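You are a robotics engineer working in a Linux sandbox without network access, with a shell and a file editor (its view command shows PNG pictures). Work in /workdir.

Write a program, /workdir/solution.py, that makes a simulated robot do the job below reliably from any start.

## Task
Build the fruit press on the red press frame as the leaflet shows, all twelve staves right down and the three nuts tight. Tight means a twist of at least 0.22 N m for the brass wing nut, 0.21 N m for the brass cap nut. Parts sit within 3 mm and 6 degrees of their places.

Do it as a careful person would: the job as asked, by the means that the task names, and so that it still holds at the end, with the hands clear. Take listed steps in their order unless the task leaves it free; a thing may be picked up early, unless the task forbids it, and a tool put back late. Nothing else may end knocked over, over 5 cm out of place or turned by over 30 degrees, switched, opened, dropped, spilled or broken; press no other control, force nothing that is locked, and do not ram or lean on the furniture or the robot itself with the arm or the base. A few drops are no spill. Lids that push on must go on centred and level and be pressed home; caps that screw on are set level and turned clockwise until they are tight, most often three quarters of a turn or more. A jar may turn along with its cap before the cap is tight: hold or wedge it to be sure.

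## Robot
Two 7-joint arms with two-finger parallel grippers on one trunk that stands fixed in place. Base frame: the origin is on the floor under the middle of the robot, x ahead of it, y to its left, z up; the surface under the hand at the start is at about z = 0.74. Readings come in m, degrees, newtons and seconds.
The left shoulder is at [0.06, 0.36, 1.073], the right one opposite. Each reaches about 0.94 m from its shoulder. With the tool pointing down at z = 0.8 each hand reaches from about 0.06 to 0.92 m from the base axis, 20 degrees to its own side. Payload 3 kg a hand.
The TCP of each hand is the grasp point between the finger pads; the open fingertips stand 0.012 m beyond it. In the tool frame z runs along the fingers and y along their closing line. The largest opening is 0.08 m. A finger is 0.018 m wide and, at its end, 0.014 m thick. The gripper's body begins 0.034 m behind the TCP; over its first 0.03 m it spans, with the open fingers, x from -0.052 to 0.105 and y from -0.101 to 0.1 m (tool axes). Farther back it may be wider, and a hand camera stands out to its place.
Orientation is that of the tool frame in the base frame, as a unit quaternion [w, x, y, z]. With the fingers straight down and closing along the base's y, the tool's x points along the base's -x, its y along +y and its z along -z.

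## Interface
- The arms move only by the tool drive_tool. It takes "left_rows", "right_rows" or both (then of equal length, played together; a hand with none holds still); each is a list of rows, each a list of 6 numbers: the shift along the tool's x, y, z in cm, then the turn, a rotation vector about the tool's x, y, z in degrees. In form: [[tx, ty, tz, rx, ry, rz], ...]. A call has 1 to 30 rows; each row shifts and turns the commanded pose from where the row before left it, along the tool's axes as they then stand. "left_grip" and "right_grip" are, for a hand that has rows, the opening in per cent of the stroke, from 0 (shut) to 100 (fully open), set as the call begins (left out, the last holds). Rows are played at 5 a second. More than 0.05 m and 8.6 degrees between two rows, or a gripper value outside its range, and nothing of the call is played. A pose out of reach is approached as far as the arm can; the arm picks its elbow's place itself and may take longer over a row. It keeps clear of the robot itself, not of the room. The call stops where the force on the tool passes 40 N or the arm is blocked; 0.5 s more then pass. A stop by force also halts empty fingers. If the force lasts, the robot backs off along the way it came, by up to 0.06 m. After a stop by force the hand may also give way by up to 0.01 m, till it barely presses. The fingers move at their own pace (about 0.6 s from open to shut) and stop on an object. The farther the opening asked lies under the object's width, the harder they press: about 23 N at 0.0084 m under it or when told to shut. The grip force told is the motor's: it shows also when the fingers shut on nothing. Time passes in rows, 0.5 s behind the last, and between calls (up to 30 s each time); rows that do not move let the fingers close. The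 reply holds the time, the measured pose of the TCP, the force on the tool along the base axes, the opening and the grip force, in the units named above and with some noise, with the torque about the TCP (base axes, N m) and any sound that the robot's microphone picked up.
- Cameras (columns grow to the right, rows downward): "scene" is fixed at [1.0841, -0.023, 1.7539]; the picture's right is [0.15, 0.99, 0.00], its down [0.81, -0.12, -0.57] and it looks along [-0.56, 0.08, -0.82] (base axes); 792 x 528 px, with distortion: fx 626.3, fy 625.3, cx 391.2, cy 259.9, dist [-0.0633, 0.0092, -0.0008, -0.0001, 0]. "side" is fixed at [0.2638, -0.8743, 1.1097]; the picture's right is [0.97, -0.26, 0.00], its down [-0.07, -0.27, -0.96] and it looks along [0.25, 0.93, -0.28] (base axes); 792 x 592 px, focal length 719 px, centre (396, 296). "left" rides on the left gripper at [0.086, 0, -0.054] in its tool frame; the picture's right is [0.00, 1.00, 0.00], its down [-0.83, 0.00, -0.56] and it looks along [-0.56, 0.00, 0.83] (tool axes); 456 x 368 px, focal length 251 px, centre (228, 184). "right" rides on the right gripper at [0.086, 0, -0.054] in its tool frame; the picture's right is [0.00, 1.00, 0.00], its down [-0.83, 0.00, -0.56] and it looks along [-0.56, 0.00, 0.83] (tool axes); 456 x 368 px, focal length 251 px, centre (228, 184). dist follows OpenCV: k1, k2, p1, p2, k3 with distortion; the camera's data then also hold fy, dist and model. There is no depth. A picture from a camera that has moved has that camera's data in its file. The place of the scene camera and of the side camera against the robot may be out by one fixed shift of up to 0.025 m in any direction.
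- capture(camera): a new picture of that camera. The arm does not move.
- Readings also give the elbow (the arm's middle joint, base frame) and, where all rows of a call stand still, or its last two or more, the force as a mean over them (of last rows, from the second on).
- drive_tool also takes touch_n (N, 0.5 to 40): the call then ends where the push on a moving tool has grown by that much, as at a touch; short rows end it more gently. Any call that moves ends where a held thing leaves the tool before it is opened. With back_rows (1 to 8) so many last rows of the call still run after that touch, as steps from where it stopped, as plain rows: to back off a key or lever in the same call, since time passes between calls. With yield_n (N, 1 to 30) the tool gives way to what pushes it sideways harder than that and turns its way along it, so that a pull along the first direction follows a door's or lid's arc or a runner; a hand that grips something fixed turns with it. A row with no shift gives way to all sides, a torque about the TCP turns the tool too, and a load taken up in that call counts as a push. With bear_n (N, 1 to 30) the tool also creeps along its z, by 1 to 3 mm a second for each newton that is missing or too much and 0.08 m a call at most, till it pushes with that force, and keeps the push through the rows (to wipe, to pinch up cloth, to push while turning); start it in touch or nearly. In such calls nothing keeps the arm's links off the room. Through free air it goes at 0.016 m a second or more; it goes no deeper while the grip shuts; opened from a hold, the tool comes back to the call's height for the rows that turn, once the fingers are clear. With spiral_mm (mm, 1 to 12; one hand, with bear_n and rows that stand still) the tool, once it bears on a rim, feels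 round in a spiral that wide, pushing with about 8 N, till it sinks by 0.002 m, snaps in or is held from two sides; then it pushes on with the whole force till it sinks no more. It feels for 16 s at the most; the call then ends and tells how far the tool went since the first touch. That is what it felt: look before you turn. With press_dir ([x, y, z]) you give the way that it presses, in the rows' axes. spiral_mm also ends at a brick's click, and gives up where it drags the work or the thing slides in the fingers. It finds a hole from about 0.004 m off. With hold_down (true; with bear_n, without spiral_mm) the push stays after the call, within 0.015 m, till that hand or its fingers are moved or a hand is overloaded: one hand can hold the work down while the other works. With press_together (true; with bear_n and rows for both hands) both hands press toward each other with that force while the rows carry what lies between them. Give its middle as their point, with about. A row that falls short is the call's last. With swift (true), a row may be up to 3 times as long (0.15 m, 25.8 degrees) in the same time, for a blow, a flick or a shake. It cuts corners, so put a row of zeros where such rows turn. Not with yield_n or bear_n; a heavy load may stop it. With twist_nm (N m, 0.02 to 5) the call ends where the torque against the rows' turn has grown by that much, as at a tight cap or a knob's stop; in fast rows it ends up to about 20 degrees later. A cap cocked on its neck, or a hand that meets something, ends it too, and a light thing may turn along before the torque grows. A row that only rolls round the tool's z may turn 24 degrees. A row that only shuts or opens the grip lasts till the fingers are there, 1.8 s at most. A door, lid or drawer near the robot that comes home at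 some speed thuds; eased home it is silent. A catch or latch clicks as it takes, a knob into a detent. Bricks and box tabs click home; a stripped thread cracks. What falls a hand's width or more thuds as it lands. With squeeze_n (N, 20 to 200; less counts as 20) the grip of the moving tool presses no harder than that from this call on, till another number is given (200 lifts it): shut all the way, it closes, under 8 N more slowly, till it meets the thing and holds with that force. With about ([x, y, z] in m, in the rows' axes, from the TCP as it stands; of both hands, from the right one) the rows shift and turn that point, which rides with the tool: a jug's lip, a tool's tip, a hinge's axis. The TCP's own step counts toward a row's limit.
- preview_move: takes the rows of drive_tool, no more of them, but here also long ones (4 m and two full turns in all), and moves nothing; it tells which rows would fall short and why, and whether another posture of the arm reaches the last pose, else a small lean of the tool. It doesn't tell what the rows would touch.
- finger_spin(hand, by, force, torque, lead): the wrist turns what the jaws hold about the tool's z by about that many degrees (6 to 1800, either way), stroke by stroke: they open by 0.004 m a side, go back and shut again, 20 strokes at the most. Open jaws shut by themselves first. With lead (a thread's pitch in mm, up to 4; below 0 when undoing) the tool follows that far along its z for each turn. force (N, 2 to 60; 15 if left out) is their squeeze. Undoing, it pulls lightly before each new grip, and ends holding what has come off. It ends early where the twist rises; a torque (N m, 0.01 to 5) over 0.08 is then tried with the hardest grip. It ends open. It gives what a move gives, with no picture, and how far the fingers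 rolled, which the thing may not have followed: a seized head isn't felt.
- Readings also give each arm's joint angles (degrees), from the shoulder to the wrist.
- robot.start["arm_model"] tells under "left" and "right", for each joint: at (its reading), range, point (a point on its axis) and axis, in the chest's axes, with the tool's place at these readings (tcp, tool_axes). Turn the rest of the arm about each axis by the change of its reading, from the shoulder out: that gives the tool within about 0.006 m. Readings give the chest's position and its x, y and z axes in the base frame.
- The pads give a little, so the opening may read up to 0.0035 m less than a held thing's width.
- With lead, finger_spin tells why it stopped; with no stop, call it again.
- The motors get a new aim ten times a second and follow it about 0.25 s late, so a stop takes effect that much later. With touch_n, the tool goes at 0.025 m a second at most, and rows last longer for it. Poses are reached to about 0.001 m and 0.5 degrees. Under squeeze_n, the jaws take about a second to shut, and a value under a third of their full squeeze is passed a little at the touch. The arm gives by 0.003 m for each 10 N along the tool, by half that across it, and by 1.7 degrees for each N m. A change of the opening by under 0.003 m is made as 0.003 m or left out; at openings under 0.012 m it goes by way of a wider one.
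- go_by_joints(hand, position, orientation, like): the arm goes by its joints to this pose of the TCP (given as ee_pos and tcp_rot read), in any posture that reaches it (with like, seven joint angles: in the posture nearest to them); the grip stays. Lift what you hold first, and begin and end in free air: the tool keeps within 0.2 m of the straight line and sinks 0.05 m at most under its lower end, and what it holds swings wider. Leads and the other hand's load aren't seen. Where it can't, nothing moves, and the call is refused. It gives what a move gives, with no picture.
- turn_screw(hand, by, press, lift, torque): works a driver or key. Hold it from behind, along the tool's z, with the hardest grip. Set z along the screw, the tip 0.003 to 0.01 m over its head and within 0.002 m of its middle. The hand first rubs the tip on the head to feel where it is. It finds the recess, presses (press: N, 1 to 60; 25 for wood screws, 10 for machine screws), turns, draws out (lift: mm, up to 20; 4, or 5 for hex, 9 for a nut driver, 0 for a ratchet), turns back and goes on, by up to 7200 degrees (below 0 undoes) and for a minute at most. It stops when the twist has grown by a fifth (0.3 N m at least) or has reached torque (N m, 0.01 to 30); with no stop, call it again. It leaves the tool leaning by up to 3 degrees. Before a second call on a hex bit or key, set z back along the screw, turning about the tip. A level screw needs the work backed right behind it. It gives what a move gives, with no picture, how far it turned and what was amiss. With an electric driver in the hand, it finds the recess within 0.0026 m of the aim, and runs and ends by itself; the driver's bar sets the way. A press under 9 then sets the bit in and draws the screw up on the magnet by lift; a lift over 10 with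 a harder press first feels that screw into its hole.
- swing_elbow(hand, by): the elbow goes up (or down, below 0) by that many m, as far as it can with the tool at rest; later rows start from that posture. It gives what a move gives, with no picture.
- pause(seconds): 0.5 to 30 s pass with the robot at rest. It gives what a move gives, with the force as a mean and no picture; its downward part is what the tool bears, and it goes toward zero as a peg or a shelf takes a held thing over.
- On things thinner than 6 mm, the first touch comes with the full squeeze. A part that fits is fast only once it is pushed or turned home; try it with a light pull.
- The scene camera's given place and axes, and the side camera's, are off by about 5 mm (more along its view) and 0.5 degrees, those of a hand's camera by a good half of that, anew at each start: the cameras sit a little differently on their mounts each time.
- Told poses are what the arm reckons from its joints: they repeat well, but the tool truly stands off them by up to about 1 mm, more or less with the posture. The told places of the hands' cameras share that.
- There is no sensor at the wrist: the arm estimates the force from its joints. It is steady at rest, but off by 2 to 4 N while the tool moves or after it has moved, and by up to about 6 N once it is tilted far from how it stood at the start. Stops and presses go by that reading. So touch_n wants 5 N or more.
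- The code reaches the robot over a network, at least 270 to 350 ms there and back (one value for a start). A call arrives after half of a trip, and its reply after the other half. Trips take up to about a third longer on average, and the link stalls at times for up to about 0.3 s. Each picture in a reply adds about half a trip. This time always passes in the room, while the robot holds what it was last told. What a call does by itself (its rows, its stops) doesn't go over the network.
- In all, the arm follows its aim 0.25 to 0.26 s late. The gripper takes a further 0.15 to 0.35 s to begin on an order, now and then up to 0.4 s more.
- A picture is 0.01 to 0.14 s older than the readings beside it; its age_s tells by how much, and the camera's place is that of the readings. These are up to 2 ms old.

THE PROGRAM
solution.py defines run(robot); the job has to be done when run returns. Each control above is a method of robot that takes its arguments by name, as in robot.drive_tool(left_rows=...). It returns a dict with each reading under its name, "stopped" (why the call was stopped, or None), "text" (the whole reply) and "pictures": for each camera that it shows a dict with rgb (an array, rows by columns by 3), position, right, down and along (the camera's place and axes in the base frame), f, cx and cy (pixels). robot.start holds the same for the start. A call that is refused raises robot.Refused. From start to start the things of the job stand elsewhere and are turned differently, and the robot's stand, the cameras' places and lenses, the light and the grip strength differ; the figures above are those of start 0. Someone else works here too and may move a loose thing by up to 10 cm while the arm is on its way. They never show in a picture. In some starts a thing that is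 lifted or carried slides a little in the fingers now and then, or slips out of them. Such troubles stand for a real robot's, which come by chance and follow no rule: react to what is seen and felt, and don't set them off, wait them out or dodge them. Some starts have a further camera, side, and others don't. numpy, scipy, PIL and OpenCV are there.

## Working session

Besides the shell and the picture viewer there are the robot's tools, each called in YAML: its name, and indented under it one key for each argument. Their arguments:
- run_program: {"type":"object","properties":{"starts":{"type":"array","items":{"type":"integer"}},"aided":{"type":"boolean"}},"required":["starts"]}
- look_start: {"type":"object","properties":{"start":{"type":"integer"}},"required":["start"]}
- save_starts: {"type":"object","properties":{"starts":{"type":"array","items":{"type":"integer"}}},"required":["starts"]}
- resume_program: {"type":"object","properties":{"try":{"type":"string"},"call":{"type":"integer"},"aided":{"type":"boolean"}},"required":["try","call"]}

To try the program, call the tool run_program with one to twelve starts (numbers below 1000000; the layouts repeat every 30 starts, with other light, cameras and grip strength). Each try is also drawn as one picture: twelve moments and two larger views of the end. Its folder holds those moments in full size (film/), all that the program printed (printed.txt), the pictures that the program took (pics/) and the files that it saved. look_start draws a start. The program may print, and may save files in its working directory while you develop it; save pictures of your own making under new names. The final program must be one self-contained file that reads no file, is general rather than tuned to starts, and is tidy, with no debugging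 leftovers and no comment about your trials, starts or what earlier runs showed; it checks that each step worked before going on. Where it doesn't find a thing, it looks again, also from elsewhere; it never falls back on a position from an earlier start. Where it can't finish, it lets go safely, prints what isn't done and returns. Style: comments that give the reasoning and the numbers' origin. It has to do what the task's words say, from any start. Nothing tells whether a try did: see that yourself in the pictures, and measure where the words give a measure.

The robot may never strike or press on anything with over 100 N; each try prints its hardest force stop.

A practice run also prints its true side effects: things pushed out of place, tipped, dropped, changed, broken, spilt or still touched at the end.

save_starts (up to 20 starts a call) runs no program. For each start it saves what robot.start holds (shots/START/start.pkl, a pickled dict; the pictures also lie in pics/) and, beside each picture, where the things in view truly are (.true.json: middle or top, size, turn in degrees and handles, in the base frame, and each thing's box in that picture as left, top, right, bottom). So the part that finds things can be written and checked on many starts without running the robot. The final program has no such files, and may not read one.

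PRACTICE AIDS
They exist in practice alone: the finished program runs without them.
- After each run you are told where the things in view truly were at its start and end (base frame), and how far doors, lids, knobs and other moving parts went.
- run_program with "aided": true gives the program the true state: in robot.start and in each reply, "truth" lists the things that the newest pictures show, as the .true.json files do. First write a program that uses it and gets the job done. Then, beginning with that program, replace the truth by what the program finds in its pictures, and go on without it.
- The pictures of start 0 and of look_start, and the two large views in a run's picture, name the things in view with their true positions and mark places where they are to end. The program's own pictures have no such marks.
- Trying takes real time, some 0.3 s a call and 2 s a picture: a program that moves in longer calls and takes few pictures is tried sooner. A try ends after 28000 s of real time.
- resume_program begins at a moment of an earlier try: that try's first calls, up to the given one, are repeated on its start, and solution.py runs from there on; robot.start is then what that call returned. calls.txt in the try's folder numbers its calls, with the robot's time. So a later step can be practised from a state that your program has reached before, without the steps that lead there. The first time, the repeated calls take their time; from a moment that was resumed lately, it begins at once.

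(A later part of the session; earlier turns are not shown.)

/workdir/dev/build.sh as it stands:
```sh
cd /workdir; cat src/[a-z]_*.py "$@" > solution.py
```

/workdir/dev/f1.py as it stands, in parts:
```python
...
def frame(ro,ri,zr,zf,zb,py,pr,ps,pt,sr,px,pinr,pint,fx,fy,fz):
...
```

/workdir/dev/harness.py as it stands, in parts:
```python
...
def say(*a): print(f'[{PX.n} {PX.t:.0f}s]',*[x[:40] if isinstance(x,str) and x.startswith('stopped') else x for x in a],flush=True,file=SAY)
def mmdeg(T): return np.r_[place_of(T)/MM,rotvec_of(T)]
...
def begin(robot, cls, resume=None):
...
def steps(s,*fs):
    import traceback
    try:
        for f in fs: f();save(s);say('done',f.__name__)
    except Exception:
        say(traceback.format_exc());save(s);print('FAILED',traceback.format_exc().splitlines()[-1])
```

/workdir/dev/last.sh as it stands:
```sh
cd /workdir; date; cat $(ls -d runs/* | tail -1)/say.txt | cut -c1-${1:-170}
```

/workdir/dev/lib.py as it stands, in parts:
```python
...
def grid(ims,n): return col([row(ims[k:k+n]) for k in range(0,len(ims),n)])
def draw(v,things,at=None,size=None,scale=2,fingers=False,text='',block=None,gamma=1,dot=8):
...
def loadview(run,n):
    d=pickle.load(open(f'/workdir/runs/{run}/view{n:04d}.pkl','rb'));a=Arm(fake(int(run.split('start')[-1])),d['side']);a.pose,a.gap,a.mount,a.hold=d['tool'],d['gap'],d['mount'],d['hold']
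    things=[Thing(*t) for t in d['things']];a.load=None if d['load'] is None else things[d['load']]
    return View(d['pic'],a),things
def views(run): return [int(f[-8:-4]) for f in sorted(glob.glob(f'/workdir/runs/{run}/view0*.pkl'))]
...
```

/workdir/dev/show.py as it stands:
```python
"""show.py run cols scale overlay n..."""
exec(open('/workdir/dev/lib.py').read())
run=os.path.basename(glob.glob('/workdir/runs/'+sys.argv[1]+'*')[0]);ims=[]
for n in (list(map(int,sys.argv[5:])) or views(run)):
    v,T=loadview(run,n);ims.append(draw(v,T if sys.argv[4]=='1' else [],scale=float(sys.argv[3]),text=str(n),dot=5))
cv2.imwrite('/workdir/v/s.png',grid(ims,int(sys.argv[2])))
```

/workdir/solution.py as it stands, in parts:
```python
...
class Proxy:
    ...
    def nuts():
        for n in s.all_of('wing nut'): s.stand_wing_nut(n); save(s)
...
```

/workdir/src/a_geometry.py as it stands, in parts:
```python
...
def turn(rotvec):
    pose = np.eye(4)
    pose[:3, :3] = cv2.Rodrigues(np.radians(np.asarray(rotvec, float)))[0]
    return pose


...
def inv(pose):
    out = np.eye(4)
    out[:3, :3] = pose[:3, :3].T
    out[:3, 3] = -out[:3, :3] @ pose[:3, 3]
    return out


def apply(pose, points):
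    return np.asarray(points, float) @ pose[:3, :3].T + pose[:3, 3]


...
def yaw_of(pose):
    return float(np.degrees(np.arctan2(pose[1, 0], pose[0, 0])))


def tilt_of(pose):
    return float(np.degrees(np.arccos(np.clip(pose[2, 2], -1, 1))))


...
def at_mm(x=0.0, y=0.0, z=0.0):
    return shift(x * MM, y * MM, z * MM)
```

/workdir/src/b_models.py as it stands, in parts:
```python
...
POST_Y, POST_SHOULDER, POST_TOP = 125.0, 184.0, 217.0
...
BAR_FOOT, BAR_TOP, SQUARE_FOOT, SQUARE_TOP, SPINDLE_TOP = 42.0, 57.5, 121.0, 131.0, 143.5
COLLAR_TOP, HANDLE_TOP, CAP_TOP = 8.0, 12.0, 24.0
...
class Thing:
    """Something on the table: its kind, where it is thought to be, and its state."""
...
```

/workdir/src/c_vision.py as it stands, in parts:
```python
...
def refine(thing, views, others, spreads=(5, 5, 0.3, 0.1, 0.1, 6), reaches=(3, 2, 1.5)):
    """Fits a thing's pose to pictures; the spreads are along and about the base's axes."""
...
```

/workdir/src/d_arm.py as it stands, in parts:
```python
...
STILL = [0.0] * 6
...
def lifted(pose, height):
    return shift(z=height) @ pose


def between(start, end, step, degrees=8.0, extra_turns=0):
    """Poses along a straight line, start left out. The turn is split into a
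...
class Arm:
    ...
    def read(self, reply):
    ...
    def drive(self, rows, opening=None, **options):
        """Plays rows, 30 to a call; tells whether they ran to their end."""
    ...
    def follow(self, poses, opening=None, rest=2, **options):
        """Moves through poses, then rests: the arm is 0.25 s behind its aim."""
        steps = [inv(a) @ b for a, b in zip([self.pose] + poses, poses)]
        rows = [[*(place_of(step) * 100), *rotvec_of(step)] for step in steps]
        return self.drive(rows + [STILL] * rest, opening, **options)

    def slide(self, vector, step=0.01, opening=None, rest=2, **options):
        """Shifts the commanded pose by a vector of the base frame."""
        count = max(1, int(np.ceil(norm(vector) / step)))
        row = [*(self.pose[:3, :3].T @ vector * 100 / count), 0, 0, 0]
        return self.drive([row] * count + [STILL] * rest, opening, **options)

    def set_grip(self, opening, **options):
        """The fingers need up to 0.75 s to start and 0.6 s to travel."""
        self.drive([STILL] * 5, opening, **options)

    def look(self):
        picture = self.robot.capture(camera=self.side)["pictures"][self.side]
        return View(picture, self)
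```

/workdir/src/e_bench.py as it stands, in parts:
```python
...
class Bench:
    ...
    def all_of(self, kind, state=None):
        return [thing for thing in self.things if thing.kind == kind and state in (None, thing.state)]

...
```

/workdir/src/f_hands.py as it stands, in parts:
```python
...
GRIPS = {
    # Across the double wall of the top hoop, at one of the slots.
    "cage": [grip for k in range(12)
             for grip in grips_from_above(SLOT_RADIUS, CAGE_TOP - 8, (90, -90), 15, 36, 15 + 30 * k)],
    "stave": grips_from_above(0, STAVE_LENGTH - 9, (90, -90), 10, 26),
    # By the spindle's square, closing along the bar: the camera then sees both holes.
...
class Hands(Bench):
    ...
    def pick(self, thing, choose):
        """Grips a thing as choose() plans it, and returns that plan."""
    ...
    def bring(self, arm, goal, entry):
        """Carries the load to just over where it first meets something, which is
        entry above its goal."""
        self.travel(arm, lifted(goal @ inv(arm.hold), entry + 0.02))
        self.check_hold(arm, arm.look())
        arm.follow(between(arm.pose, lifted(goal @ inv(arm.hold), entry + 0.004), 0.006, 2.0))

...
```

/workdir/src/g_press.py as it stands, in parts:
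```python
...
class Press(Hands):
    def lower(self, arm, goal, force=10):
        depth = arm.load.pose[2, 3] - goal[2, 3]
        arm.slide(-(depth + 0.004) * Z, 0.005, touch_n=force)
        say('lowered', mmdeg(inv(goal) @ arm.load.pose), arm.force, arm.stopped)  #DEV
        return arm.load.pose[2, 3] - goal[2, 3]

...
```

resume_program:
  try: "009_start10"
  call: 187
  aided: true

```text
start 10: the program ran to its end; ended at 652 s after 68 calls; force stops 1, the hardest at 40 N; side effects: none; picture: runs/012_start10/film.png
truly, at the start (base frame, m): black hoop cage middle [0.544, 0.38, 0.784], turned 71.0 degrees; beech stave middle [0.36, 0.215, 0.804], turned -90.0 degrees; beech stave middle [0.406, 0.215, 0.804], turned -90.0 degrees; beech stave middle [0.452, 0.215, 0.804], turned -90.0 degrees; beech stave middle [0.498, 0.215, 0.804], turned -90.0 degrees; beech stave middle [0.544, 0.215, 0.804], turned -90.0 degrees; beech stave middle [0.59, 0.215, 0.804], turned -90.0 degrees; beech stave middle [0.36, -0.215, 0.804], turned -90.0 degrees; beech stave middle [0.406, -0.215, 0.804], turned -90.0 degrees; beech stave middle [0.452, -0.215, 0.804], turned -90.0 degrees; beech stave middle [0.498, -0.215, 0.804], turned -90.0 degrees; beech stave middle [0.544, -0.215, 0.804], turned -90.0 degrees; beech stave middle [0.59, -0.215, 0.804], turned -90.0 degrees; press head middle [0.409, -0.314, 0.812], turned -3.0 degrees; steel collar middle [0.352, 0.077, 0.744], turned 64.0 degrees; steel collar middle [0.29, 0.236, 0.744], turned -179.0 degrees
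truly, at the end (base frame, m): black hoop cage middle [0.5, 0.0, 0.829], turned 90.0 degrees; beech stave middle [0.453, 0.047, 0.845], turned -135.0 degrees; beech stave middle [0.483, 0.063, 0.845], turned -165.0 degrees; beech stave middle [0.517, 0.063, 0.845], turned -15.0 degrees; beech stave middle [0.547, 0.046, 0.845], turned 135.0 degrees; beech stave middle [0.564, 0.016, 0.845], turned -75.0 degrees; beech stave middle [0.564, -0.018, 0.845], turned -105.0 degrees; beech stave middle [0.453, -0.047, 0.845], turned -45.0 degrees; beech stave middle [0.483, -0.064, 0.845], turned -15.0 degrees; beech stave middle [0.517, -0.064, 0.845], turned -165.0 degrees; beech stave middle [0.546, -0.047, 0.845], turned 45.0 degrees; beech stave middle [0.437, -0.017, 0.845], turned -75.0 degrees; beech stave middle [0.437, 0.017, 0.845], turned -105.0 degrees; press head middle [0.5, 0.0, 0.954], turned 90.0 degrees; steel collar middle [0.501, -0.125, 0.944], turned 4.0 degrees; steel collar middle [0.5, 0.125, 0.944], turned 152.0 degrees
```

```bash
cd /workdir; sh dev/last.sh
```

```text
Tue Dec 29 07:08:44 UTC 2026
[187 0s] pick head left price 0.79 yaw -93 -> -0
[190 496s] look_again head moved [ 0.68  1.22 -0.52  0.02  0.06  0.02] e0.85 c0.68
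[193 503s] grasp [0.27 0.75 0.24 0.04 0.14 0.38] gap 0.0099 [-0.4 -2.   1. ]
[194 505s] lifted [-1.7 -0.9 -6. ] [ 0.02 -0.14  0.14]
[196 511s] hold head [ 0.26  0.62  0.13 -0.15  0.02  0.16] sd [0.14 0.06 0.08 0.03 0.07 0.03] match 0.88 n 370 gap 0.0099
[198 516s] lowered [-0.24 -0.18 -0.44  0.07  0.22  0.11] [-1.7 -0.5 -2.4] stopped in row 10 (left hand): the force
[201 520s] look_again head moved [ 0.26  0.22 -0.06 -0.1  -0.17 -0.06] e0.85 c0.84
[201 520s] head [ 0.02  0.04 -0.5  -0.03  0.05  0.05]
[201 520s] done set_head
[201 520s] pick collar left price 1.10 yaw -30 -> -90
[203 528s] look_again collar moved [-0.21 -0.71 -0.02 -0.    0.   -0.  ] e0.73 c0.60
[206 535s] grasp [ 0.19  0.04 -0.1  -0.22  0.06 -0.45] gap 0.0228 [-1.3 -1.   0.2]
[208 541s] hold collar [-0.54 -0.08  0.31 -0.18  0.08  0.  ] sd [0.31 0.08 0.25 0.41 0.32 2.  ] match 0.80 n 65 gap 0.0228
[210 546s] lowered [ 0.51  0.61  0.44 -0.03 -0.18 -0.29] [-2.5 -0.4  0.2] stopped in row 8 (left hand): the force 
[212 550s] pick collar right price 1.48 yaw 120 -> 90
[215 563s] look_again collar moved [ 0.28 -1.67  0.44  0.04  0.02 -0.01] e0.71 c0.68
[218 570s] grasp [-0.03  0.17 -0.66 -0.22 -0.1  -0.26] gap 0.0219 [0.  0.5 2.3]
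[220 574s] hold collar [-0.57  0.13  0.8  -0.2  -0.86 -0.  ] sd [0.36 0.08 0.27 0.43 0.34 2.  ] match 0.97 n 62 gap 0.0219
[222 579s] lowered [-0.32  0.43 -0.23  0.27  0.02 -0.25] [ 0.3 -0.3  9. ] None
[224 584s] done set_collars
[224 584s] pick wing nut right price 0.27 yaw 175 -> -0
[226 590s] look_again wing nut moved [-0.54  0.2   0.85  0.03  0.6  -0.01] e0.74 c0.82
[229 597s] grasp [ 0.23 -0.17  0.6  -0.27 -0.12  0.07] gap 0.0405 [ 0.8 -0.2  1.9]
[231 599s] hold wing nut [-0.91  0.05  0.78  0.68 -0.44  0.79] sd [0.28 0.08 0.18 0.26 0.21 0.31] match 0.75 n 162 gap 0.0405
[234 610s] hold wing nut [ 0.7   0.1  -0.58  0.56  0.54  0.81] sd [0.26 0.08 0.17 0.29 0.27 0.35] match 0.73 n 158 gap 0.0405
[235 612s] joints [ -3.5  37.3   3.2 115.8  -0.8  74.8  -0.4] [ -0.41  37.25   0.09 115.9    0.92  74.66  -1.73] [0.3 0.4 0. ]
[236 614s] down [ 0.42  0.37  1.99 -0.02  0.14  0.06] [-1.3 -0.8  5.2]
[240 618s] look_again wing nut moved [-3.52  6.02  0.09 -0.02  0.    2.21] e0.62 c0.57
[240 618s] pick wing nut right price 0.32 yaw 121 -> 120
[242 626s] look_again wing nut moved [ 0.38  0.26 -0.96 -0.   -0.19 -0.  ] e0.64 c0.89
[245 633s] grasp [-0.22  0.36 -0.07 -0.24  0.02 -0.  ] gap 0.0399 [0.9 0.7 0.1]
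[247 635s] hold wing nut [ 0.36  0.7  -0.03  0.64  0.76 -0.9 ] sd [0.29 0.13 0.22 0.66 0.47 0.74] match 0.77 n 127 gap 0.0399
[249 642s] hold wing nut [-1.11  0.13  0.91  0.21  0.27 -0.89] sd [0.23 0.12 0.19 0.6  0.45 0.74] match 0.76 n 129 gap 0.0399
[250 645s] joints [  12.5   21.   -14.4  141.8   39.    37.1 -155.4] [  -4.75   20.02    1.62  142.71   30.32   33.84 -149.41] [-2.7 -2.9 18.4]
[251 647s] down [ 0.13  0.66  0.04 -0.05  0.19 -0.23] [-1.5 -0.1 -0.3]
[255 651s] look_again wing nut moved [-10.64   1.6    0.02   0.    -0.     8.98] e0.19 c0.20
[255 651s] done nuts
```

```bash
cd /workdir; tail -22 runs/012*/log.txt | cut -c1-260; python3 dev/show.py 012 3 1 1 234 238 240 249 253 255
```

```text
234 609.6 capture {'camera': 'right'} None gap None F None T None None | []
235 612.0 drive_tool {'right_rows': 5} [0.4699, -0.3594, 0.7652] gap 0.0405 F [0.3, 0.4, 0.0] T [-0.11, 0.01, 0.32] None | []
236 613.7 drive_tool {'right_rows': 4} [0.4691, -0.3599, 0.7634] gap 0.0405 F [-1.3, -0.8, 5.2] T [-0.15, -0.23, 0.24] None | []
237 616.0 drive_tool {'right_rows': 5, 'right_grip': 75.0} [0.469, -0.3599, 0.7624] gap 0.0597 F [-1.0, -0.4, 1.0] T [-0.11, -0.27, 0.31] None | []
238 616.0 capture {'camera': 'right'} None gap None F None T None None | []
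239 618.5 drive_tool {'right_rows': 6} [0.4691, -0.3598, 0.8124] gap 0.0597 F [0.2, -1.8, -2.6] T [-0.06, 0.04, -0.25] None | []
240 618.5 capture {'camera': 'right'} None gap None F None T None None | []
241 626.3 drive_tool {'right_rows': 30, 'right_grip': 67.5} [0.3032, -0.0041, 0.8072] gap 0.0537 F [-1.8, 0.9, -0.3] T [-0.17, -0.45, 0.36] None | []
242 626.3 capture {'camera': 'right'} None gap None F None T None None | []
243 628.6 drive_tool {'right_rows': 4} [0.3043, -0.0047, 0.7861] gap 0.0537 F [-1.1, -0.1, 2.0] T [0.14, -0.35, 0.21] None | []
244 631.0 drive_tool {'right_rows': 8, 'touch_n': 10} [0.304, -0.0046, 0.757] gap 0.0537 F [-0.5, 1.0, 0.3] T [-0.21, -0.29, 0.23] None | []
245 633.2 drive_tool {'right_rows': 5, 'right_grip': 0.0} [0.304, -0.0045, 0.7563] gap 0.0399 F [0.9, 0.7, 0.1] T [-0.16, -0.11, 0.29] None | []
246 635.1 drive_tool {'right_rows': 5} [0.3041, -0.0048, 0.7864] gap 0.0399 F [0.0, 1.7, -2.0] T [-0.38, -0.51, 0.0] None | []
247 635.1 capture {'camera': 'right'} None gap None F None T None None | []
248 642.2 drive_tool {'right_rows': 28} [0.4681, -0.3579, 0.7869] gap 0.0399 F [0.6, -0.5, 1.9] T [-0.02, -0.1, 0.28] None | []
249 642.2 capture {'camera': 'right'} None gap None F None T None None | []
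250 644.6 drive_tool {'right_rows': 5} [0.47, -0.3591, 0.7779] gap 0.0402 F [-2.7, -2.9, 18.4] T [-0.32, 0.0, 0.33] None | []
251 646.6 drive_tool {'right_rows': 7} [0.4698, -0.3589, 0.768] gap 0.0384 F [-1.5, -0.1, -0.3] T [-0.14, -0.51, -0.01] stopped in row 6 (right hand): the force on the tool passed its limit at 40 N (the readings are from after the stop); the commanded pose is 
252 648.6 drive_tool {'right_rows': 5, 'right_grip': 75.0} [0.4697, -0.3588, 0.768] gap 0.0603 F [-1.6, -0.2, -1.1] T [-0.17, -0.4, 0.02] None | ['stops so far: 1, the hardest at 40 N']
253 648.6 capture {'camera': 'right'} None gap None F None T None None | []
254 651.4 drive_tool {'right_rows': 6} [0.4701, -0.3588, 0.8181] gap 0.0603 F [-0.9, -1.4, -2.1] T [-0.04, -0.29, -0.15] None | ['stops so far: 1, the hardest at 40 N']
255 651.4 capture {'camera': 'right'} None gap None F None T None None | []
```

View /workdir/v/s.png

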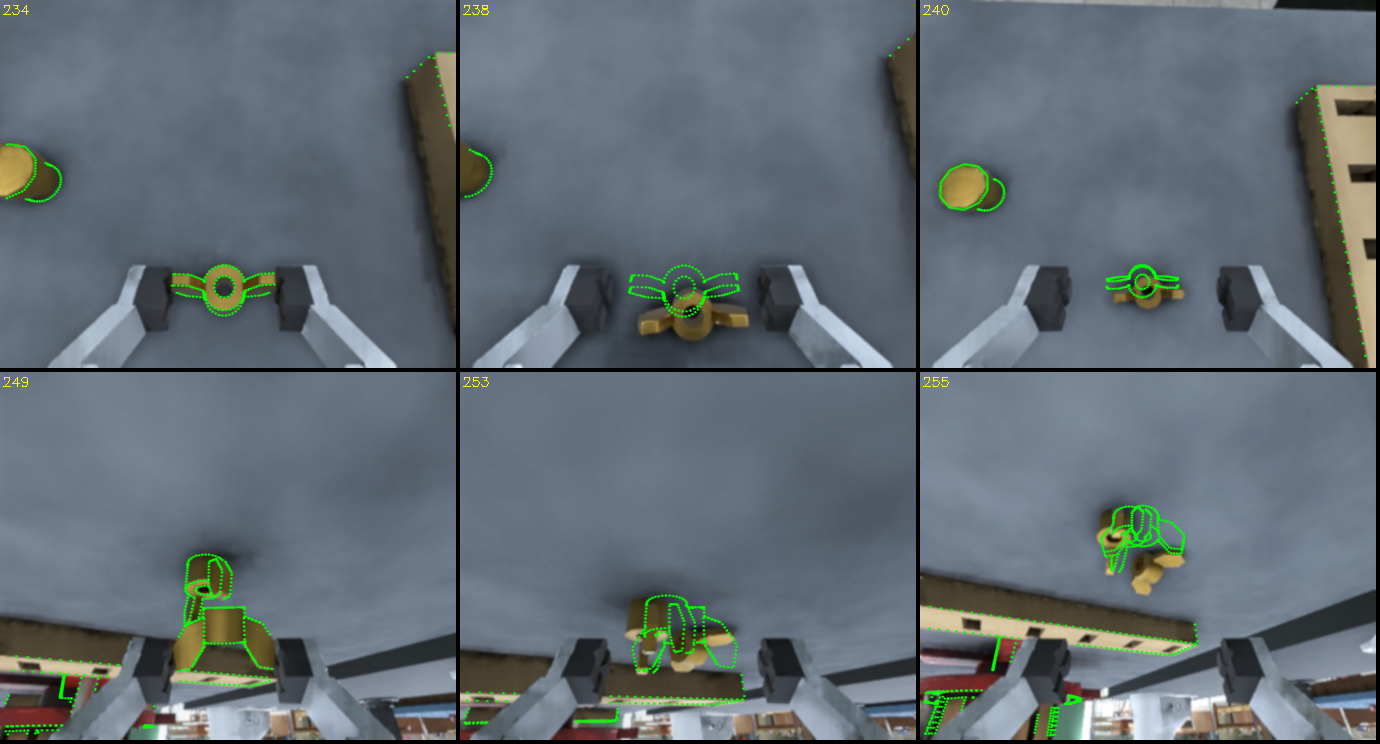

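```bash
cd /workdir
cat > dev/m1.py <<'E'
def run(robot):
    s=begin(robot,Press,('012_start10',240))
    def screw():
        nut=[n for n in s.all_of('wing nut') if tilt_of(n.pose)<30][0]
        seat=s.frame.pose@at_mm(0,-POST_Y,POST_SHOULDER+BAR_TOP-BAR_FOOT+COLLAR_TOP)
        plan=s.pick(nut,lambda:s.plan(nut,GRIPS['wing nut'],[seat@turn(Z*y) for y in (90,)],[s.arms[1]]))
        arm=plan.arm
        s.bring(arm,plan.goal,0.0095)
        s.lower(arm,plan.goal)
        arm.look()
        def rep(w): say(w,mmdeg(inv(plan.goal)@nut.pose)[:3],round(yaw_of(nut.pose)),'q7',arm.joints[6],'F',arm.force,'T',arm.torque,'gap',arm.gap,arm.stopped)
        rep('touch')
        for stroke in range(5):
            for k in range(4):
                ok=arm.drive([[0,0,0,0,0,9]]*5+[STILL]*3,bear_n=5,twist_nm=0.35);rep('turn')
                if not ok: break
            arm.look()
            if not ok: break
            arm.load=None;arm.set_grip(0.06)
            arm.drive([[0,0,0,0,0,-20]]*9+[STILL]*2);arm.look()
            arm.set_grip(0);arm.load=nut;rep('regrip')
        arm.load=None;arm.set_grip(0.06);arm.slide(0.04*Z);arm.look()
    steps(s,screw)
E
sh dev/build.sh dev/harness.py dev/m1.py
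```

```text
(no output)
```

resume_program:
  try: "012_start10"
  call: 240
  aided: true

```text
start 10: the program ran to its end; ended at 749 s after 59 calls; force stops 0; side effects: none; picture: runs/013_start10/film.png
truly, at the start (base frame, m): black hoop cage middle [0.544, 0.38, 0.784], turned 71.0 degrees; beech stave middle [0.36, 0.215, 0.804], turned -90.0 degrees; beech stave middle [0.406, 0.215, 0.804], turned -90.0 degrees; beech stave middle [0.452, 0.215, 0.804], turned -90.0 degrees; beech stave middle [0.498, 0.215, 0.804], turned -90.0 degrees; beech stave middle [0.544, 0.215, 0.804], turned -90.0 degrees; beech stave middle [0.59, 0.215, 0.804], turned -90.0 degrees; beech stave middle [0.36, -0.215, 0.804], turned -90.0 degrees; beech stave middle [0.406, -0.215, 0.804], turned -90.0 degrees; beech stave middle [0.452, -0.215, 0.804], turned -90.0 degrees; beech stave middle [0.498, -0.215, 0.804], turned -90.0 degrees; beech stave middle [0.544, -0.215, 0.804], turned -90.0 degrees; beech stave middle [0.59, -0.215, 0.804], turned -90.0 degrees; press head middle [0.409, -0.314, 0.812], turned -3.0 degrees; steel collar middle [0.352, 0.077, 0.744], turned 64.0 degrees; steel collar middle [0.29, 0.236, 0.744], turned -179.0 degrees
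truly, at the end (base frame, m): black hoop cage middle [0.5, 0.0, 0.829], turned 90.0 degrees; beech stave middle [0.453, 0.047, 0.845], turned -135.0 degrees; beech stave middle [0.483, 0.063, 0.845], turned -165.0 degrees; beech stave middle [0.517, 0.063, 0.845], turned -15.0 degrees; beech stave middle [0.547, 0.046, 0.845], turned 135.0 degrees; beech stave middle [0.564, 0.016, 0.845], turned -75.0 degrees; beech stave middle [0.564, -0.018, 0.845], turned -105.0 degrees; beech stave middle [0.453, -0.047, 0.845], turned -45.0 degrees; beech stave middle [0.483, -0.064, 0.845], turned -15.0 degrees; beech stave middle [0.517, -0.064, 0.845], turned -165.0 degrees; beech stave middle [0.546, -0.047, 0.845], turned 45.0 degrees; beech stave middle [0.437, -0.017, 0.845], turned -75.0 degrees; beech stave middle [0.437, 0.017, 0.845], turned -105.0 degrees; press head middle [0.5, 0.0, 0.954], turned 90.0 degrees; steel collar middle [0.5, -0.124, 0.944], turned -158.0 degrees; steel collar middle [0.5, 0.125, 0.944], turned 152.0 degrees
```

```bash
cd /workdir; sh dev/last.sh 200
```

```text
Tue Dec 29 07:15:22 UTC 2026
[240 0s] pick wing nut right price 1.66 yaw -88 -> 90
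[242 623s] look_again wing nut moved [ 0.67 -0.1  -0.07 -0.03  0.    0.87] e0.69 c0.76
[245 630s] grasp [-0.61 -0.18 -1.13 -0.21 -0.01 -0.33] gap 0.0162 [-1.3  0.1  2.3]
[248 638s] hold wing nut [-0.5  -0.07  0.11  0.77 -1.32 -0.39] sd [0.34 0.03 0.24 0.26 0.51 0.1 ] match 0.66 n 121 gap 0.0162
[250 642s] lowered [ 0.33 -0.34  7.9  -0.19 -0.22 -0.1 ] [-1.  -0.8  2.1] stopped in row 4 (right hand): the force
[251 642s] touch [ 0.33 -0.34  7.9 ] 90 q7 -61.2 F [-1.  -0.8  2.1] T [-0.02 -0.32  0.25] gap 0.0162 stopped in row 4 (right hand): the force
[252 646s] turn [-0.05 -0.86  7.61] 45 q7 -16.9 F [-2.1  0.6  4.5] T [-0.32 -0.32  0.4 ] gap 0.0159 None
[253 648s] turn [-0.44 -1.25  7.61] 0 q7 28.5 F [ 1.4 -2.8  6.4] T [ 0.03 -0.37  0.22] gap 0.0162 None
[254 650s] turn [-0.96 -0.95  7.42] -45 q7 73.8 F [ 2.  -1.5  4.8] T [ 0.06 -0.08  0.31] gap 0.0162 None
[255 653s] turn [-1.4  -0.08  7.33] -90 q7 118.9 F [-1.1 -3.4  5.4] T [-0.19 -0.17  0.24] gap 0.0162 None
[260 662s] regrip [-1.4  -0.08  7.33] -90 q7 -61.2 F [ 0.9 -0.6 -0.2] T [ 0.06 -0.28  0.15] gap 0.0162 None
[261 665s] turn [-0.26 -0.63  6.01] 45 q7 -16.3 F [-3.  -0.9  5.6] T [-0.16 -0.06  0.1 ] gap 0.0159 None
[262 668s] turn [-0.51 -0.65  5.71] 0 q7 28.2 F [-2.3 -1.3  5.3] T [ 0.29 -0.22  0.05] gap 0.0162 None
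[263 670s] turn [-0.84 -0.4   5.72] -45 q7 73.2 F [-0.7 -1.6  5.3] T [ 0.   -0.1   0.14] gap 0.0162 None
[264 673s] turn [-0.87 -0.02  5.62] -90 q7 119.0 F [ 0.4 -1.4  4.6] T [-0.28  0.05  0.1 ] gap 0.0162 None
[269 682s] regrip [-0.87 -0.02  5.62] -90 q7 -61.5 F [-1.  -0.1  0.2] T [-0.18 -0.17  0.23] gap 0.0162 None
[270 685s] turn [-0.54 -0.41  2.81] 45 q7 -16.6 F [-2.7 -1.7  5.8] T [-0.13 -0.05  0.03] gap 0.0162 None
[271 688s] turn [-0.72 -0.34  2.61] 0 q7 28.3 F [-0.2  0.3  5.3] T [-0.13 -0.05  0.02] gap 0.0162 None
[272 692s] turn [-1.   -0.34  2.32] -45 q7 73.7 F [-1.7 -3.5  5.9] T [ 0.25 -0.3   0.25] gap 0.0162 None
[273 695s] turn [-0.94 -0.11  2.12] -90 q7 118.6 F [-1.2 -1.   4.8] T [ 0.03 -0.06  0.17] gap 0.0162 None
[278 704s] regrip [-0.94 -0.11  2.12] -90 q7 -60.8 F [-2.   0.3  0.2] T [-0.08 -0.44  0.27] gap 0.0162 None
[279 706s] turn [-0.39 -0.59 -0.79] 45 q7 -16.2 F [-1.9 -1.4  5.5] T [-0.18 -0.13  0.38] gap 0.0162 None
[280 709s] turn [-0.64 -0.7  -0.99] 0 q7 28.4 F [-0.6 -1.9  4.5] T [0.13 0.   0.04] gap 0.0162 None
[281 712s] turn [-0.74 -0.5  -0.98] -45 q7 73.5 F [-1.2 -3.9  4.5] T [ 0.13 -0.27  0.13] gap 0.0162 None
[282 714s] turn [-0.81 -0.09 -1.18] -90 q7 118.9 F [-2.1 -1.5  5.2] T [-0.11 -0.36  0.15] gap 0.0162 None
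[287 724s] regrip [-0.81 -0.09 -1.18] -90 q7 -61.0 F [-1.6  1.6  0.2] T [-0.22 -0.22 -0.05] gap 0.0213 None
[288 727s] turn [-0.37 -0.28 -3.49] 45 q7 -16.4 F [-2.3  0.1  4.4] T [-0.21 -0.13  0.05] gap 0.0213 None
[289 730s] turn [-0.5  -0.47 -3.29] 0 q7 28.6 F [-1.2 -0.3  4.5] T [-0.11  0.07  0.27] gap 0.0213 None
[290 732s] turn [-0.88 -0.41 -3.08] -45 q7 74.1 F [-1.6 -1.8  6.1] T [-0.08 -0.09  0.21] gap 0.0213 None
[291 735s] turn [-0.55  0.29 -2.98] -90 q7 118.9 F [-1.2 -1.4  4.6] T [ 0.06 -0.04  0.26] gap 0.0213 None
[296 744s] regrip [-0.55  0.29 -2.98] -90 q7 -60.8 F [-0.3 -0.7  0.5] T [0.04 0.02 0.23] gap 0.0213 None
[299 749s] done screw
```

```bash
cd /workdir; ls runs | tail -3; python3 - <<'E'
exec(open('/workdir/dev/lib.py').read())
run='013_start10';ims=[]
for n in views(run):
    v,T=loadview(run,n);ims.append(draw(v,[],at=apply(v.tool,(0,0,0.008)),size=(150,130),scale=2.2,text=str(n)))
cv2.imwrite('v/s.png',grid(ims,5))
E
tail -4 runs/013*/log.txt | cut -c1-250; cat runs/013*/printed.txt | head
```

```text
011_start2
012_start10
013_start10
296 744.3 drive_tool {'right_rows': 5, 'right_grip': 0.0} [0.4999, -0.1252, 0.957] gap 0.0213 F [-0.3, -0.7, 0.5] T [0.04, 0.02, 0.23] None | []
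297 746.6 drive_tool {'right_rows': 5, 'right_grip': 75.0} [0.4999, -0.1252, 0.9569] gap 0.0603 F [-0.3, -0.6, 0.6] T [0.03, 0.0, 0.21] None | []
298 748.6 drive_tool {'right_rows': 6} [0.4999, -0.1251, 0.9975] gap 0.0603 F [-0.9, -1.3, -1.0] T [0.04, -0.17, -0.02] None | []
299 748.6 capture {'camera': 'right'} None gap None F None T None None | []
```

View /workdir/v/s.png

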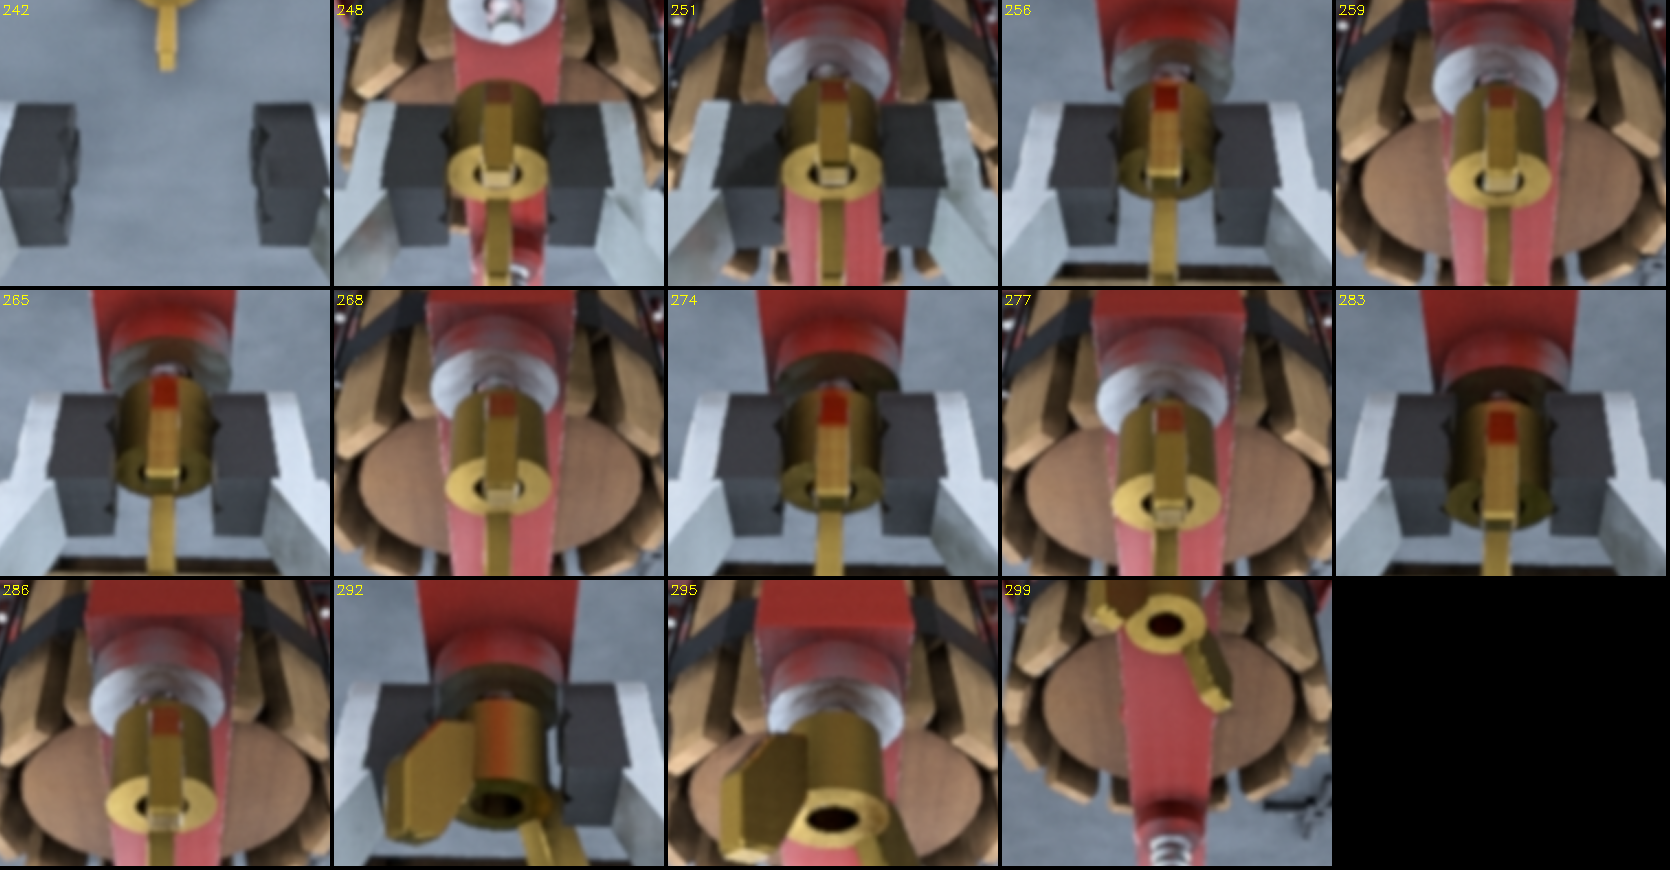

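```bash
cd /workdir
grep -h "passed its limit" runs/012*/log.txt | head -1 | cut -c150-600
cat > dev/m1.py <<'E'
def run(robot):
    s=begin(robot,Press,('012_start10',240))
    def truth(arm):
        r=PX.capture(camera=arm.side)
        say('truth',[t for t in r.get('truth',[]) if 'nut' in str(t)])
    def screw():
        nut=[n for n in s.all_of('wing nut') if tilt_of(n.pose)<30][0]
        seat=s.frame.pose@at_mm(0,-POST_Y,POST_SHOULDER+BAR_TOP-BAR_FOOT+COLLAR_TOP)
        plan=s.pick(nut,lambda:s.plan(nut,GRIPS['wing nut'],[seat@turn(Z*y) for y in (-90,)],[s.arms[1]]))
        arm=plan.arm
        s.bring(arm,plan.goal,0.0095)
        s.lower(arm,plan.goal)
        def rep(w): say(w,mmdeg(inv(plan.goal)@nut.pose)[:3],round(yaw_of(nut.pose),1),'q7',arm.joints[6],'F',arm.force,'T',arm.torque,'gap',arm.gap,arm.stopped and arm.stopped[10:90])
        rep('touch');truth(arm)
        base=arm.pose.copy();up=0.002
        if arm.joints[6]>-70: base=base@turn(Z*-180)
        for stroke in range(18):
            if stroke or arm.joints[6]>-70:
                arm.set_grip(0.056)
                arm.follow(between(arm.pose,lifted(base,up-0.000625*stroke),0.01,20,-1 if yaw_of(inv(arm.pose)@base)>0 else 0))
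                arm.set_grip(0)
            ok=arm.drive([[0,0,0.0625/20,0,0,9]]*20+[STILL]*2,twist_nm=0.2,**(dict(bear_n=5) if stroke==0 else {}));rep('turn')
            if stroke%4==0: truth(arm)
            if not ok and stroke>9: break
        truth(arm)
        for k in range(24):
            if arm.joints[6]>114: break
            arm.drive([[0,0,0,0,0,2]]*2+[STILL]*4);rep('step')
            if k%3==2: truth(arm)
        arm.load=None;arm.set_grip(0.06);rep('open');arm.slide(0.04*Z);truth(arm)
    steps(s,screw)
E
sh dev/build.sh dev/harness.py dev/m1.py
```

```text
: the force on the tool passed its limit at 40 N (the readings are from after the stop); the commanded pose is now the measured one | ['stops so far: 1, the hardest at 40 N']
```

resume_program:
  try: "012_start10"
  call: 240
  aided: true

```text
start 10: the program ran to its end; ended at 878 s after 106 calls; force stops 0; side effects: none; picture: runs/014_start10/film.png
truly, at the start (base frame, m): black hoop cage middle [0.544, 0.38, 0.784], turned 71.0 degrees; beech stave middle [0.36, 0.215, 0.804], turned -90.0 degrees; beech stave middle [0.406, 0.215, 0.804], turned -90.0 degrees; beech stave middle [0.452, 0.215, 0.804], turned -90.0 degrees; beech stave middle [0.498, 0.215, 0.804], turned -90.0 degrees; beech stave middle [0.544, 0.215, 0.804], turned -90.0 degrees; beech stave middle [0.59, 0.215, 0.804], turned -90.0 degrees; beech stave middle [0.36, -0.215, 0.804], turned -90.0 degrees; beech stave middle [0.406, -0.215, 0.804], turned -90.0 degrees; beech stave middle [0.452, -0.215, 0.804], turned -90.0 degrees; beech stave middle [0.498, -0.215, 0.804], turned -90.0 degrees; beech stave middle [0.544, -0.215, 0.804], turned -90.0 degrees; beech stave middle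 [0.59, -0.215, 0.804], turned -90.0 degrees; press head middle [0.409, -0.314, 0.812], turned -3.0 degrees; steel collar middle [0.352, 0.077, 0.744], turned 64.0 degrees; steel collar middle [0.29, 0.236, 0.744], turned -179.0 degrees
truly, at the end (base frame, m): black hoop cage middle [0.5, 0.0, 0.829], turned 90.0 degrees; beech stave middle [0.453, 0.047, 0.845], turned -135.0 degrees; beech stave middle [0.483, 0.063, 0.845], turned -165.0 degrees; beech stave middle [0.547, 0.046, 0.845], turned 135.0 degrees; beech stave middle [0.564, 0.016, 0.845], turned -75.0 degrees; beech stave middle [0.564, -0.018, 0.845], turned -105.0 degrees; beech stave middle [0.453, -0.047, 0.845], turned -45.0 degrees; beech stave middle [0.483, -0.064, 0.845], turned -15.0 degrees; beech stave middle [0.517, -0.064, 0.845], turned -165.0 degrees; beech stave middle [0.546, -0.047, 0.845], turned 45.0 degrees; beech stave middle [0.437, -0.017, 0.845], turned -75.0 degrees; beech stave middle [0.437, 0.017, 0.845], turned -105.0 degrees; press head middle [0.5, 0.0, 0.954], turned 90.0 degrees; steel collar middle [0.501, -0.125, 0.944], turned 4.0 degrees; steel collar middle [0.5, 0.125, 0.944], turned 152.0 degrees; black cross handle middle [0.348, 0.366, 0.746], turned 85.0 degrees
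```

```bash
cd /workdir; sh dev/last.sh 200; grep -v '| \[\]' $(ls -d runs/* | tail -1)/log.txt | cut -c1-500 | tail -5
```

```text
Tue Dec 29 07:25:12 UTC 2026
[240 0s] pick wing nut right price 1.57 yaw 92 -> 90
[242 623s] look_again wing nut moved [ 0.5  -0.24  0.01 -0.04 -0.01  0.04] e0.60 c0.79
[245 630s] grasp [ 0.   -0.3   0.56 -0.11  0.16 -0.02] gap 0.0162 [-1.2  0.1  2. ]
[247 634s] hold wing nut [-0.26 -0.1   0.17  0.37 -1.16 -0.66] sd [0.34 0.03 0.23 0.24 0.51 0.1 ] match 0.67 n 130 gap 0.0162
[249 638s] lowered [-0.22  0.24  8.34  0.1   0.32 -0.17] [-1.3 -0.2  1.9] stopped in row 3 (right hand): the force
[249 638s] touch [-0.22  0.24  8.34] -90.2 q7 -60.4 F [-1.3 -0.2  1.9] T [-0.05 -0.28  0.41] gap 0.0162  row 3 (right hand): the force on the tool changed by as much as was asked; the 
[250 638s] truth []
[254 650s] turn [ 1.22 -0.03 10.07] 70.5 q7 -179.4 F [ 1.4  0.7 -0.5] T [-0.14  0.05  0.2 ] gap 0.0162  row 3 (right hand): the torque grew by the amount asked; the commanded pose is 
[255 650s] truth []
[259 662s] turn [-0.28  0.22  9.15] -90.3 q7 -35.1 F [ 1.1 -0.9  0. ] T [-0.18 -0.05  0.23] gap 0.015 None
[263 672s] turn [1.21 0.16 9.67] 66.6 q7 -175.6 F [ 0.6 -0.6  0.2] T [-0.13 -0.15  0.11] gap 0.015  row 4 (right hand): the torque grew by the amount asked; the commanded pose is 
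[267 680s] turn [1.2  0.21 8.56] 82.6 q7 -191.0 F [ 0.  -1.3  0.9] T [ 0.13 -0.23  0.23] gap 0.015  row 3 (right hand): the torque grew by the amount asked; the commanded pose is 
[271 694s] turn [-0.53  0.18  7.14] -90.3 q7 -36.1 F [-0.1  0.8 -2.8] T [-0.17 -0.16  0.02] gap 0.015 None
[272 694s] truth []
[276 706s] turn [ 0.54 -0.11  6.46] 20.3 q7 -132.3 F [-1.3 -0.5  1.3] T [ 0.04 -0.14  0.08] gap 0.015  row 9 (right hand): the torque grew by the amount asked; the commanded pose is 
[280 720s] turn [-0.18  0.2   6.05] -90.3 q7 -35.4 F [0.4 0.7 2.3] T [-0.03 -0.05  0.09] gap 0.0405 None
[284 735s] turn [0.05 0.11 5.84] -90.0 q7 -34.6 F [ 3.2  1.9 -0.3] T [-0.01  0.29  0.19] gap 0.0405 None
[288 750s] turn [-0.26  0.31  4.65] -90.1 q7 -34.3 F [ 0.3 -0.3 -2.2] T [ 0.09 -0.12  0.12] gap 0.0405 None
[289 750s] truth []
[293 766s] turn [-0.4   0.13  3.94] -90.0 q7 -33.7 F [ 0.   0.7 -3.2] T [-0.07 -0.13  0.3 ] gap 0.0408 None
[297 781s] turn [-0.44  0.33  2.94] -90.3 q7 -33.2 F [ 2.5  0.4 -0.8] T [-0.17  0.13  0.18] gap 0.0408 None
[301 794s] turn [-0.52  0.11  2.24] -90.3 q7 -32.8 F [ 1.1  1.  -1. ] T [-0.49 -0.06  0.05] gap 0.0408 None
[305 808s] turn [0.   0.03 2.84] -89.9 q7 -32.8 F [ 1.4  1.  -3.2] T [ 0.03  0.09 -0.03] gap 0.0405 None
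[306 808s] truth []
[310 819s] turn [0.52 0.01 1.36] 37.0 q7 -147.1 F [-0.9 -0.7  1.3] T [ 0.19 -0.32  0.24] gap 0.0408  row 8 (right hand): the torque grew by the amount asked; the commanded pose is 
[311 819s] truth []
[312 822s] step [ 0.46 -0.03  1.36] 33.1 q7 -143.4 F [-1.2 -0.3 -0.8] T [-0.17 -0.34 -0.08] gap 0.0408 None
[313 824s] step [ 0.53 -0.06  1.36] 29.0 q7 -139.6 F [ 0.  -1.1  0.2] T [0.08 0.04 0.16] gap 0.0408 None
[314 826s] step [0.48 0.01 1.36] 24.9 q7 -135.8 F [-0.5  1.1  1. ] T [-0.4  -0.28  0.1 ] gap 0.0408 None
[315 826s] truth []
[316 828s] step [ 0.42 -0.02  1.36] 20.7 q7 -132.0 F [-0.3  1.4  0.9] T [-0.36 -0.19  0.12] gap 0.0408 None
[317 830s] step [ 0.38 -0.03  1.36] 17.0 q7 -128.5 F [-0.5 -0.7 -0.3] T [-0.04 -0.12  0.12] gap 0.0408 None
[318 833s] step [ 0.39 -0.02  1.36] 13.1 q7 -125.0 F [-1.1  0.  -0.3] T [-0.08 -0.37  0.12] gap 0.0408 None
[319 833s] truth []
[320 835s] step [ 0.31 -0.06  1.36] 8.8 q7 -121.1 F [-1.6  0.3  2.8] T [-0.69 -0.47  0.23] gap 0.0408 None
[321 837s] step [ 0.32 -0.05  1.46] 4.9 q7 -117.0 F [-0.3 -0.6 -0.1] T [ 0.17 -0.21  0.09] gap 0.0408 None
[322 839s] step [ 0.35 -0.09  1.46] 0.7 q7 -113.3 F [-1.5 -2.3  1.4] T [ 0.03 -0.18 -0.01] gap 0.0408 None
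[323 839s] truth []
[324 842s] step [0.3  0.03 1.46] -3.0 q7 -109.9 F [-1.3  2.   0.3] T [-0.18 -0.17  0.26] gap 0.0408 None
[325 844s] step [0.26 0.03 1.46] -6.8 q7 -106.4 F [-0.5  0.4  0.7] T [-0.18 -0.28  0.02] gap 0.0408 None
[326 846s] step [0.24 0.02 1.46] -11.1 q7 -102.7 F [-0.8 -1.2  1. ] T [ 0.07 -0.31 -0.13] gap 0.0408 None
[327 846s] truth []
[328 848s] step [0.29 0.02 1.46] -15.0 q7 -99.1 F [-0.8  1.2  0.5] T [-0.35 -0.18  0.11] gap 0.0408 None
[329 850s] step [0.24 0.03 1.46] -19.2 q7 -95.3 F [-0.7  0.6  0.9] T [-0.27 -0.14  0.09] gap 0.0408 None
[330 853s] step [0.22 0.   1.46] -22.8 q7 -92.1 F [-1.2 -1.   0.6] T [-0.06 -0.24  0.12] gap 0.0408 None
[331 853s] truth []
[332 855s] step [0.15 0.02 1.46] -26.9 q7 -88.4 F [ 0.3 -0.8 -0.3] T [ 0.12 -0.05  0.2 ] gap 0.0408 None
[333 857s] step [0.24 0.05 1.46] -31.1 q7 -84.8 F [-0.2 -2.4  1.8] T [ 0.32 -0.1   0.04] gap 0.0408 None
[334 859s] step [0.2  0.09 1.46] -35.1 q7 -80.7 F [ 0.8 -0.1  0.4] T [-0.09 -0.03  0.06] gap 0.0408 None
[335 859s] truth []
[336 862s] step [0.19 0.12 1.46] -39.2 q7 -77.1 F [0.  0.4 0.2] T [-0.3  -0.04  0.14] gap 0.0408 None
[337 864s] step [0.23 0.15 1.46] -42.8 q7 -73.9 F [ 0.1  0.4 -0.6] T [-0.3  -0.15  0.06] gap 0.0408 None
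[338 866s] step [0.19 0.07 1.46] -47.0 q7 -70.3 F [-0.2 -1.4 -1. ] T [-0.08 -0.2   0.07] gap 0.0408 None
[339 866s] truth []
[340 869s] step [0.17 0.06 1.46] -50.8 q7 -66.9 F [-0.4 -1.1  0.3] T [ 0.3  -0.28  0.06] gap 0.0408 None
[341 871s] step [0.56 0.03 1.26] -54.9 q7 -63.3 F [-3.3 -3.4  1.2] T [ 0.07 -0.26  0.09] gap 0.0408 None
[342 873s] step [0.51 0.03 1.26] -59.1 q7 -59.8 F [-1.6 -3.4  1.5] T [-0.05 -0.16  0.17] gap 0.0408 None
[343 873s] truth []
[344 876s] open [0.51 0.03 1.26] -59.1 q7 -59.8 F [0.5 0.2 0.9] T [-0.09 -0.13  0.14] gap 0.0597 None
[346 878s] truth []
[346 878s] done screw
```

```bash
cd /workdir
cat > dev/m1.py <<'E'
def run(robot):
    s=begin(robot,Press,('012_start10',240))
    def screw():
        nut=[n for n in s.all_of('wing nut') if tilt_of(n.pose)<30][0]
        seat=s.frame.pose@at_mm(0,-POST_Y,POST_SHOULDER+BAR_TOP-BAR_FOOT+COLLAR_TOP)
        plan=s.pick(nut,lambda:s.plan(nut,GRIPS['wing nut'],[seat@turn(Z*y) for y in (-90,)],[s.arms[1]]))
        arm=plan.arm
        s.bring(arm,plan.goal,0.0095)
        s.lower(arm,plan.goal)
        def rep(w): say(w,mmdeg(inv(plan.goal)@nut.pose)[:3],round(yaw_of(nut.pose),1),'q7',arm.joints[6],'F',arm.force,'T',arm.torque[2],'gap',arm.gap,arm.stopped and arm.stopped[10:60])
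        def tz(n=4):
            out=[]
            for _ in range(n): arm.read(PX.pause(seconds=0.5));out.append(arm.torque[2])
            return np.array(out)
        def measure():
            v=arm.look();t=Thing('wing nut',plan.goal@at_mm(z=h)@turn(Z*(yaw_of(nut.pose)-yaw_of(plan.goal))))
            p,f=refine(t,[v],[],(.5,.5,2,.3,.3,8),(6,4,3,2,1.5));say('   seen',mmdeg(inv(t.pose)@p),'h',round(h,2),f.match,f.doubt)
        rep('touch');h=8.0;turned=0
        for stroke in range(18):
            q=arm.joints[6];by=110-q;n=int(by/12)+1
            ok=arm.drive([[0,0,0.125*by/360/n,0,0,by/n]]*n+[STILL]*2,0 ,twist_nm=0.35,**(dict(bear_n=5) if stroke==0 else {}));rep('turn')
            turned+=arm.joints[6]-q;h=8-turned*1.25/360
            if not ok: break
            arm.set_grip(0.056)
            if stroke%3==0: measure()
            goal=plan.goal@at_mm(z=max(h,0)+.5)@turn(Z*(yaw_of(nut.pose)-yaw_of(plan.goal)))@inv(arm.hold)
            back=between(arm.pose,goal,0.01,20,0)
            arm.follow([p@turn(Z*-20*(k+1)) for k in range(9) for p in [goal]])
            arm.set_grip(0)
        say('turned',turned,'T',tz());measure()
        for k in range(14):
            if arm.joints[6]>114: break
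            arm.drive([[0,0,0,0,0,1]]*3+[STILL]*3);rep('step');say('     ',tz())
            if k%2==1: measure()
        arm.set_grip(0.06);rep('open');say(tz());measure();arm.load=None;arm.slide(0.04*Z);arm.look()
    steps(s,screw)
E
sh dev/build.sh dev/harness.py dev/m1.py
```

```text
(no output)
```

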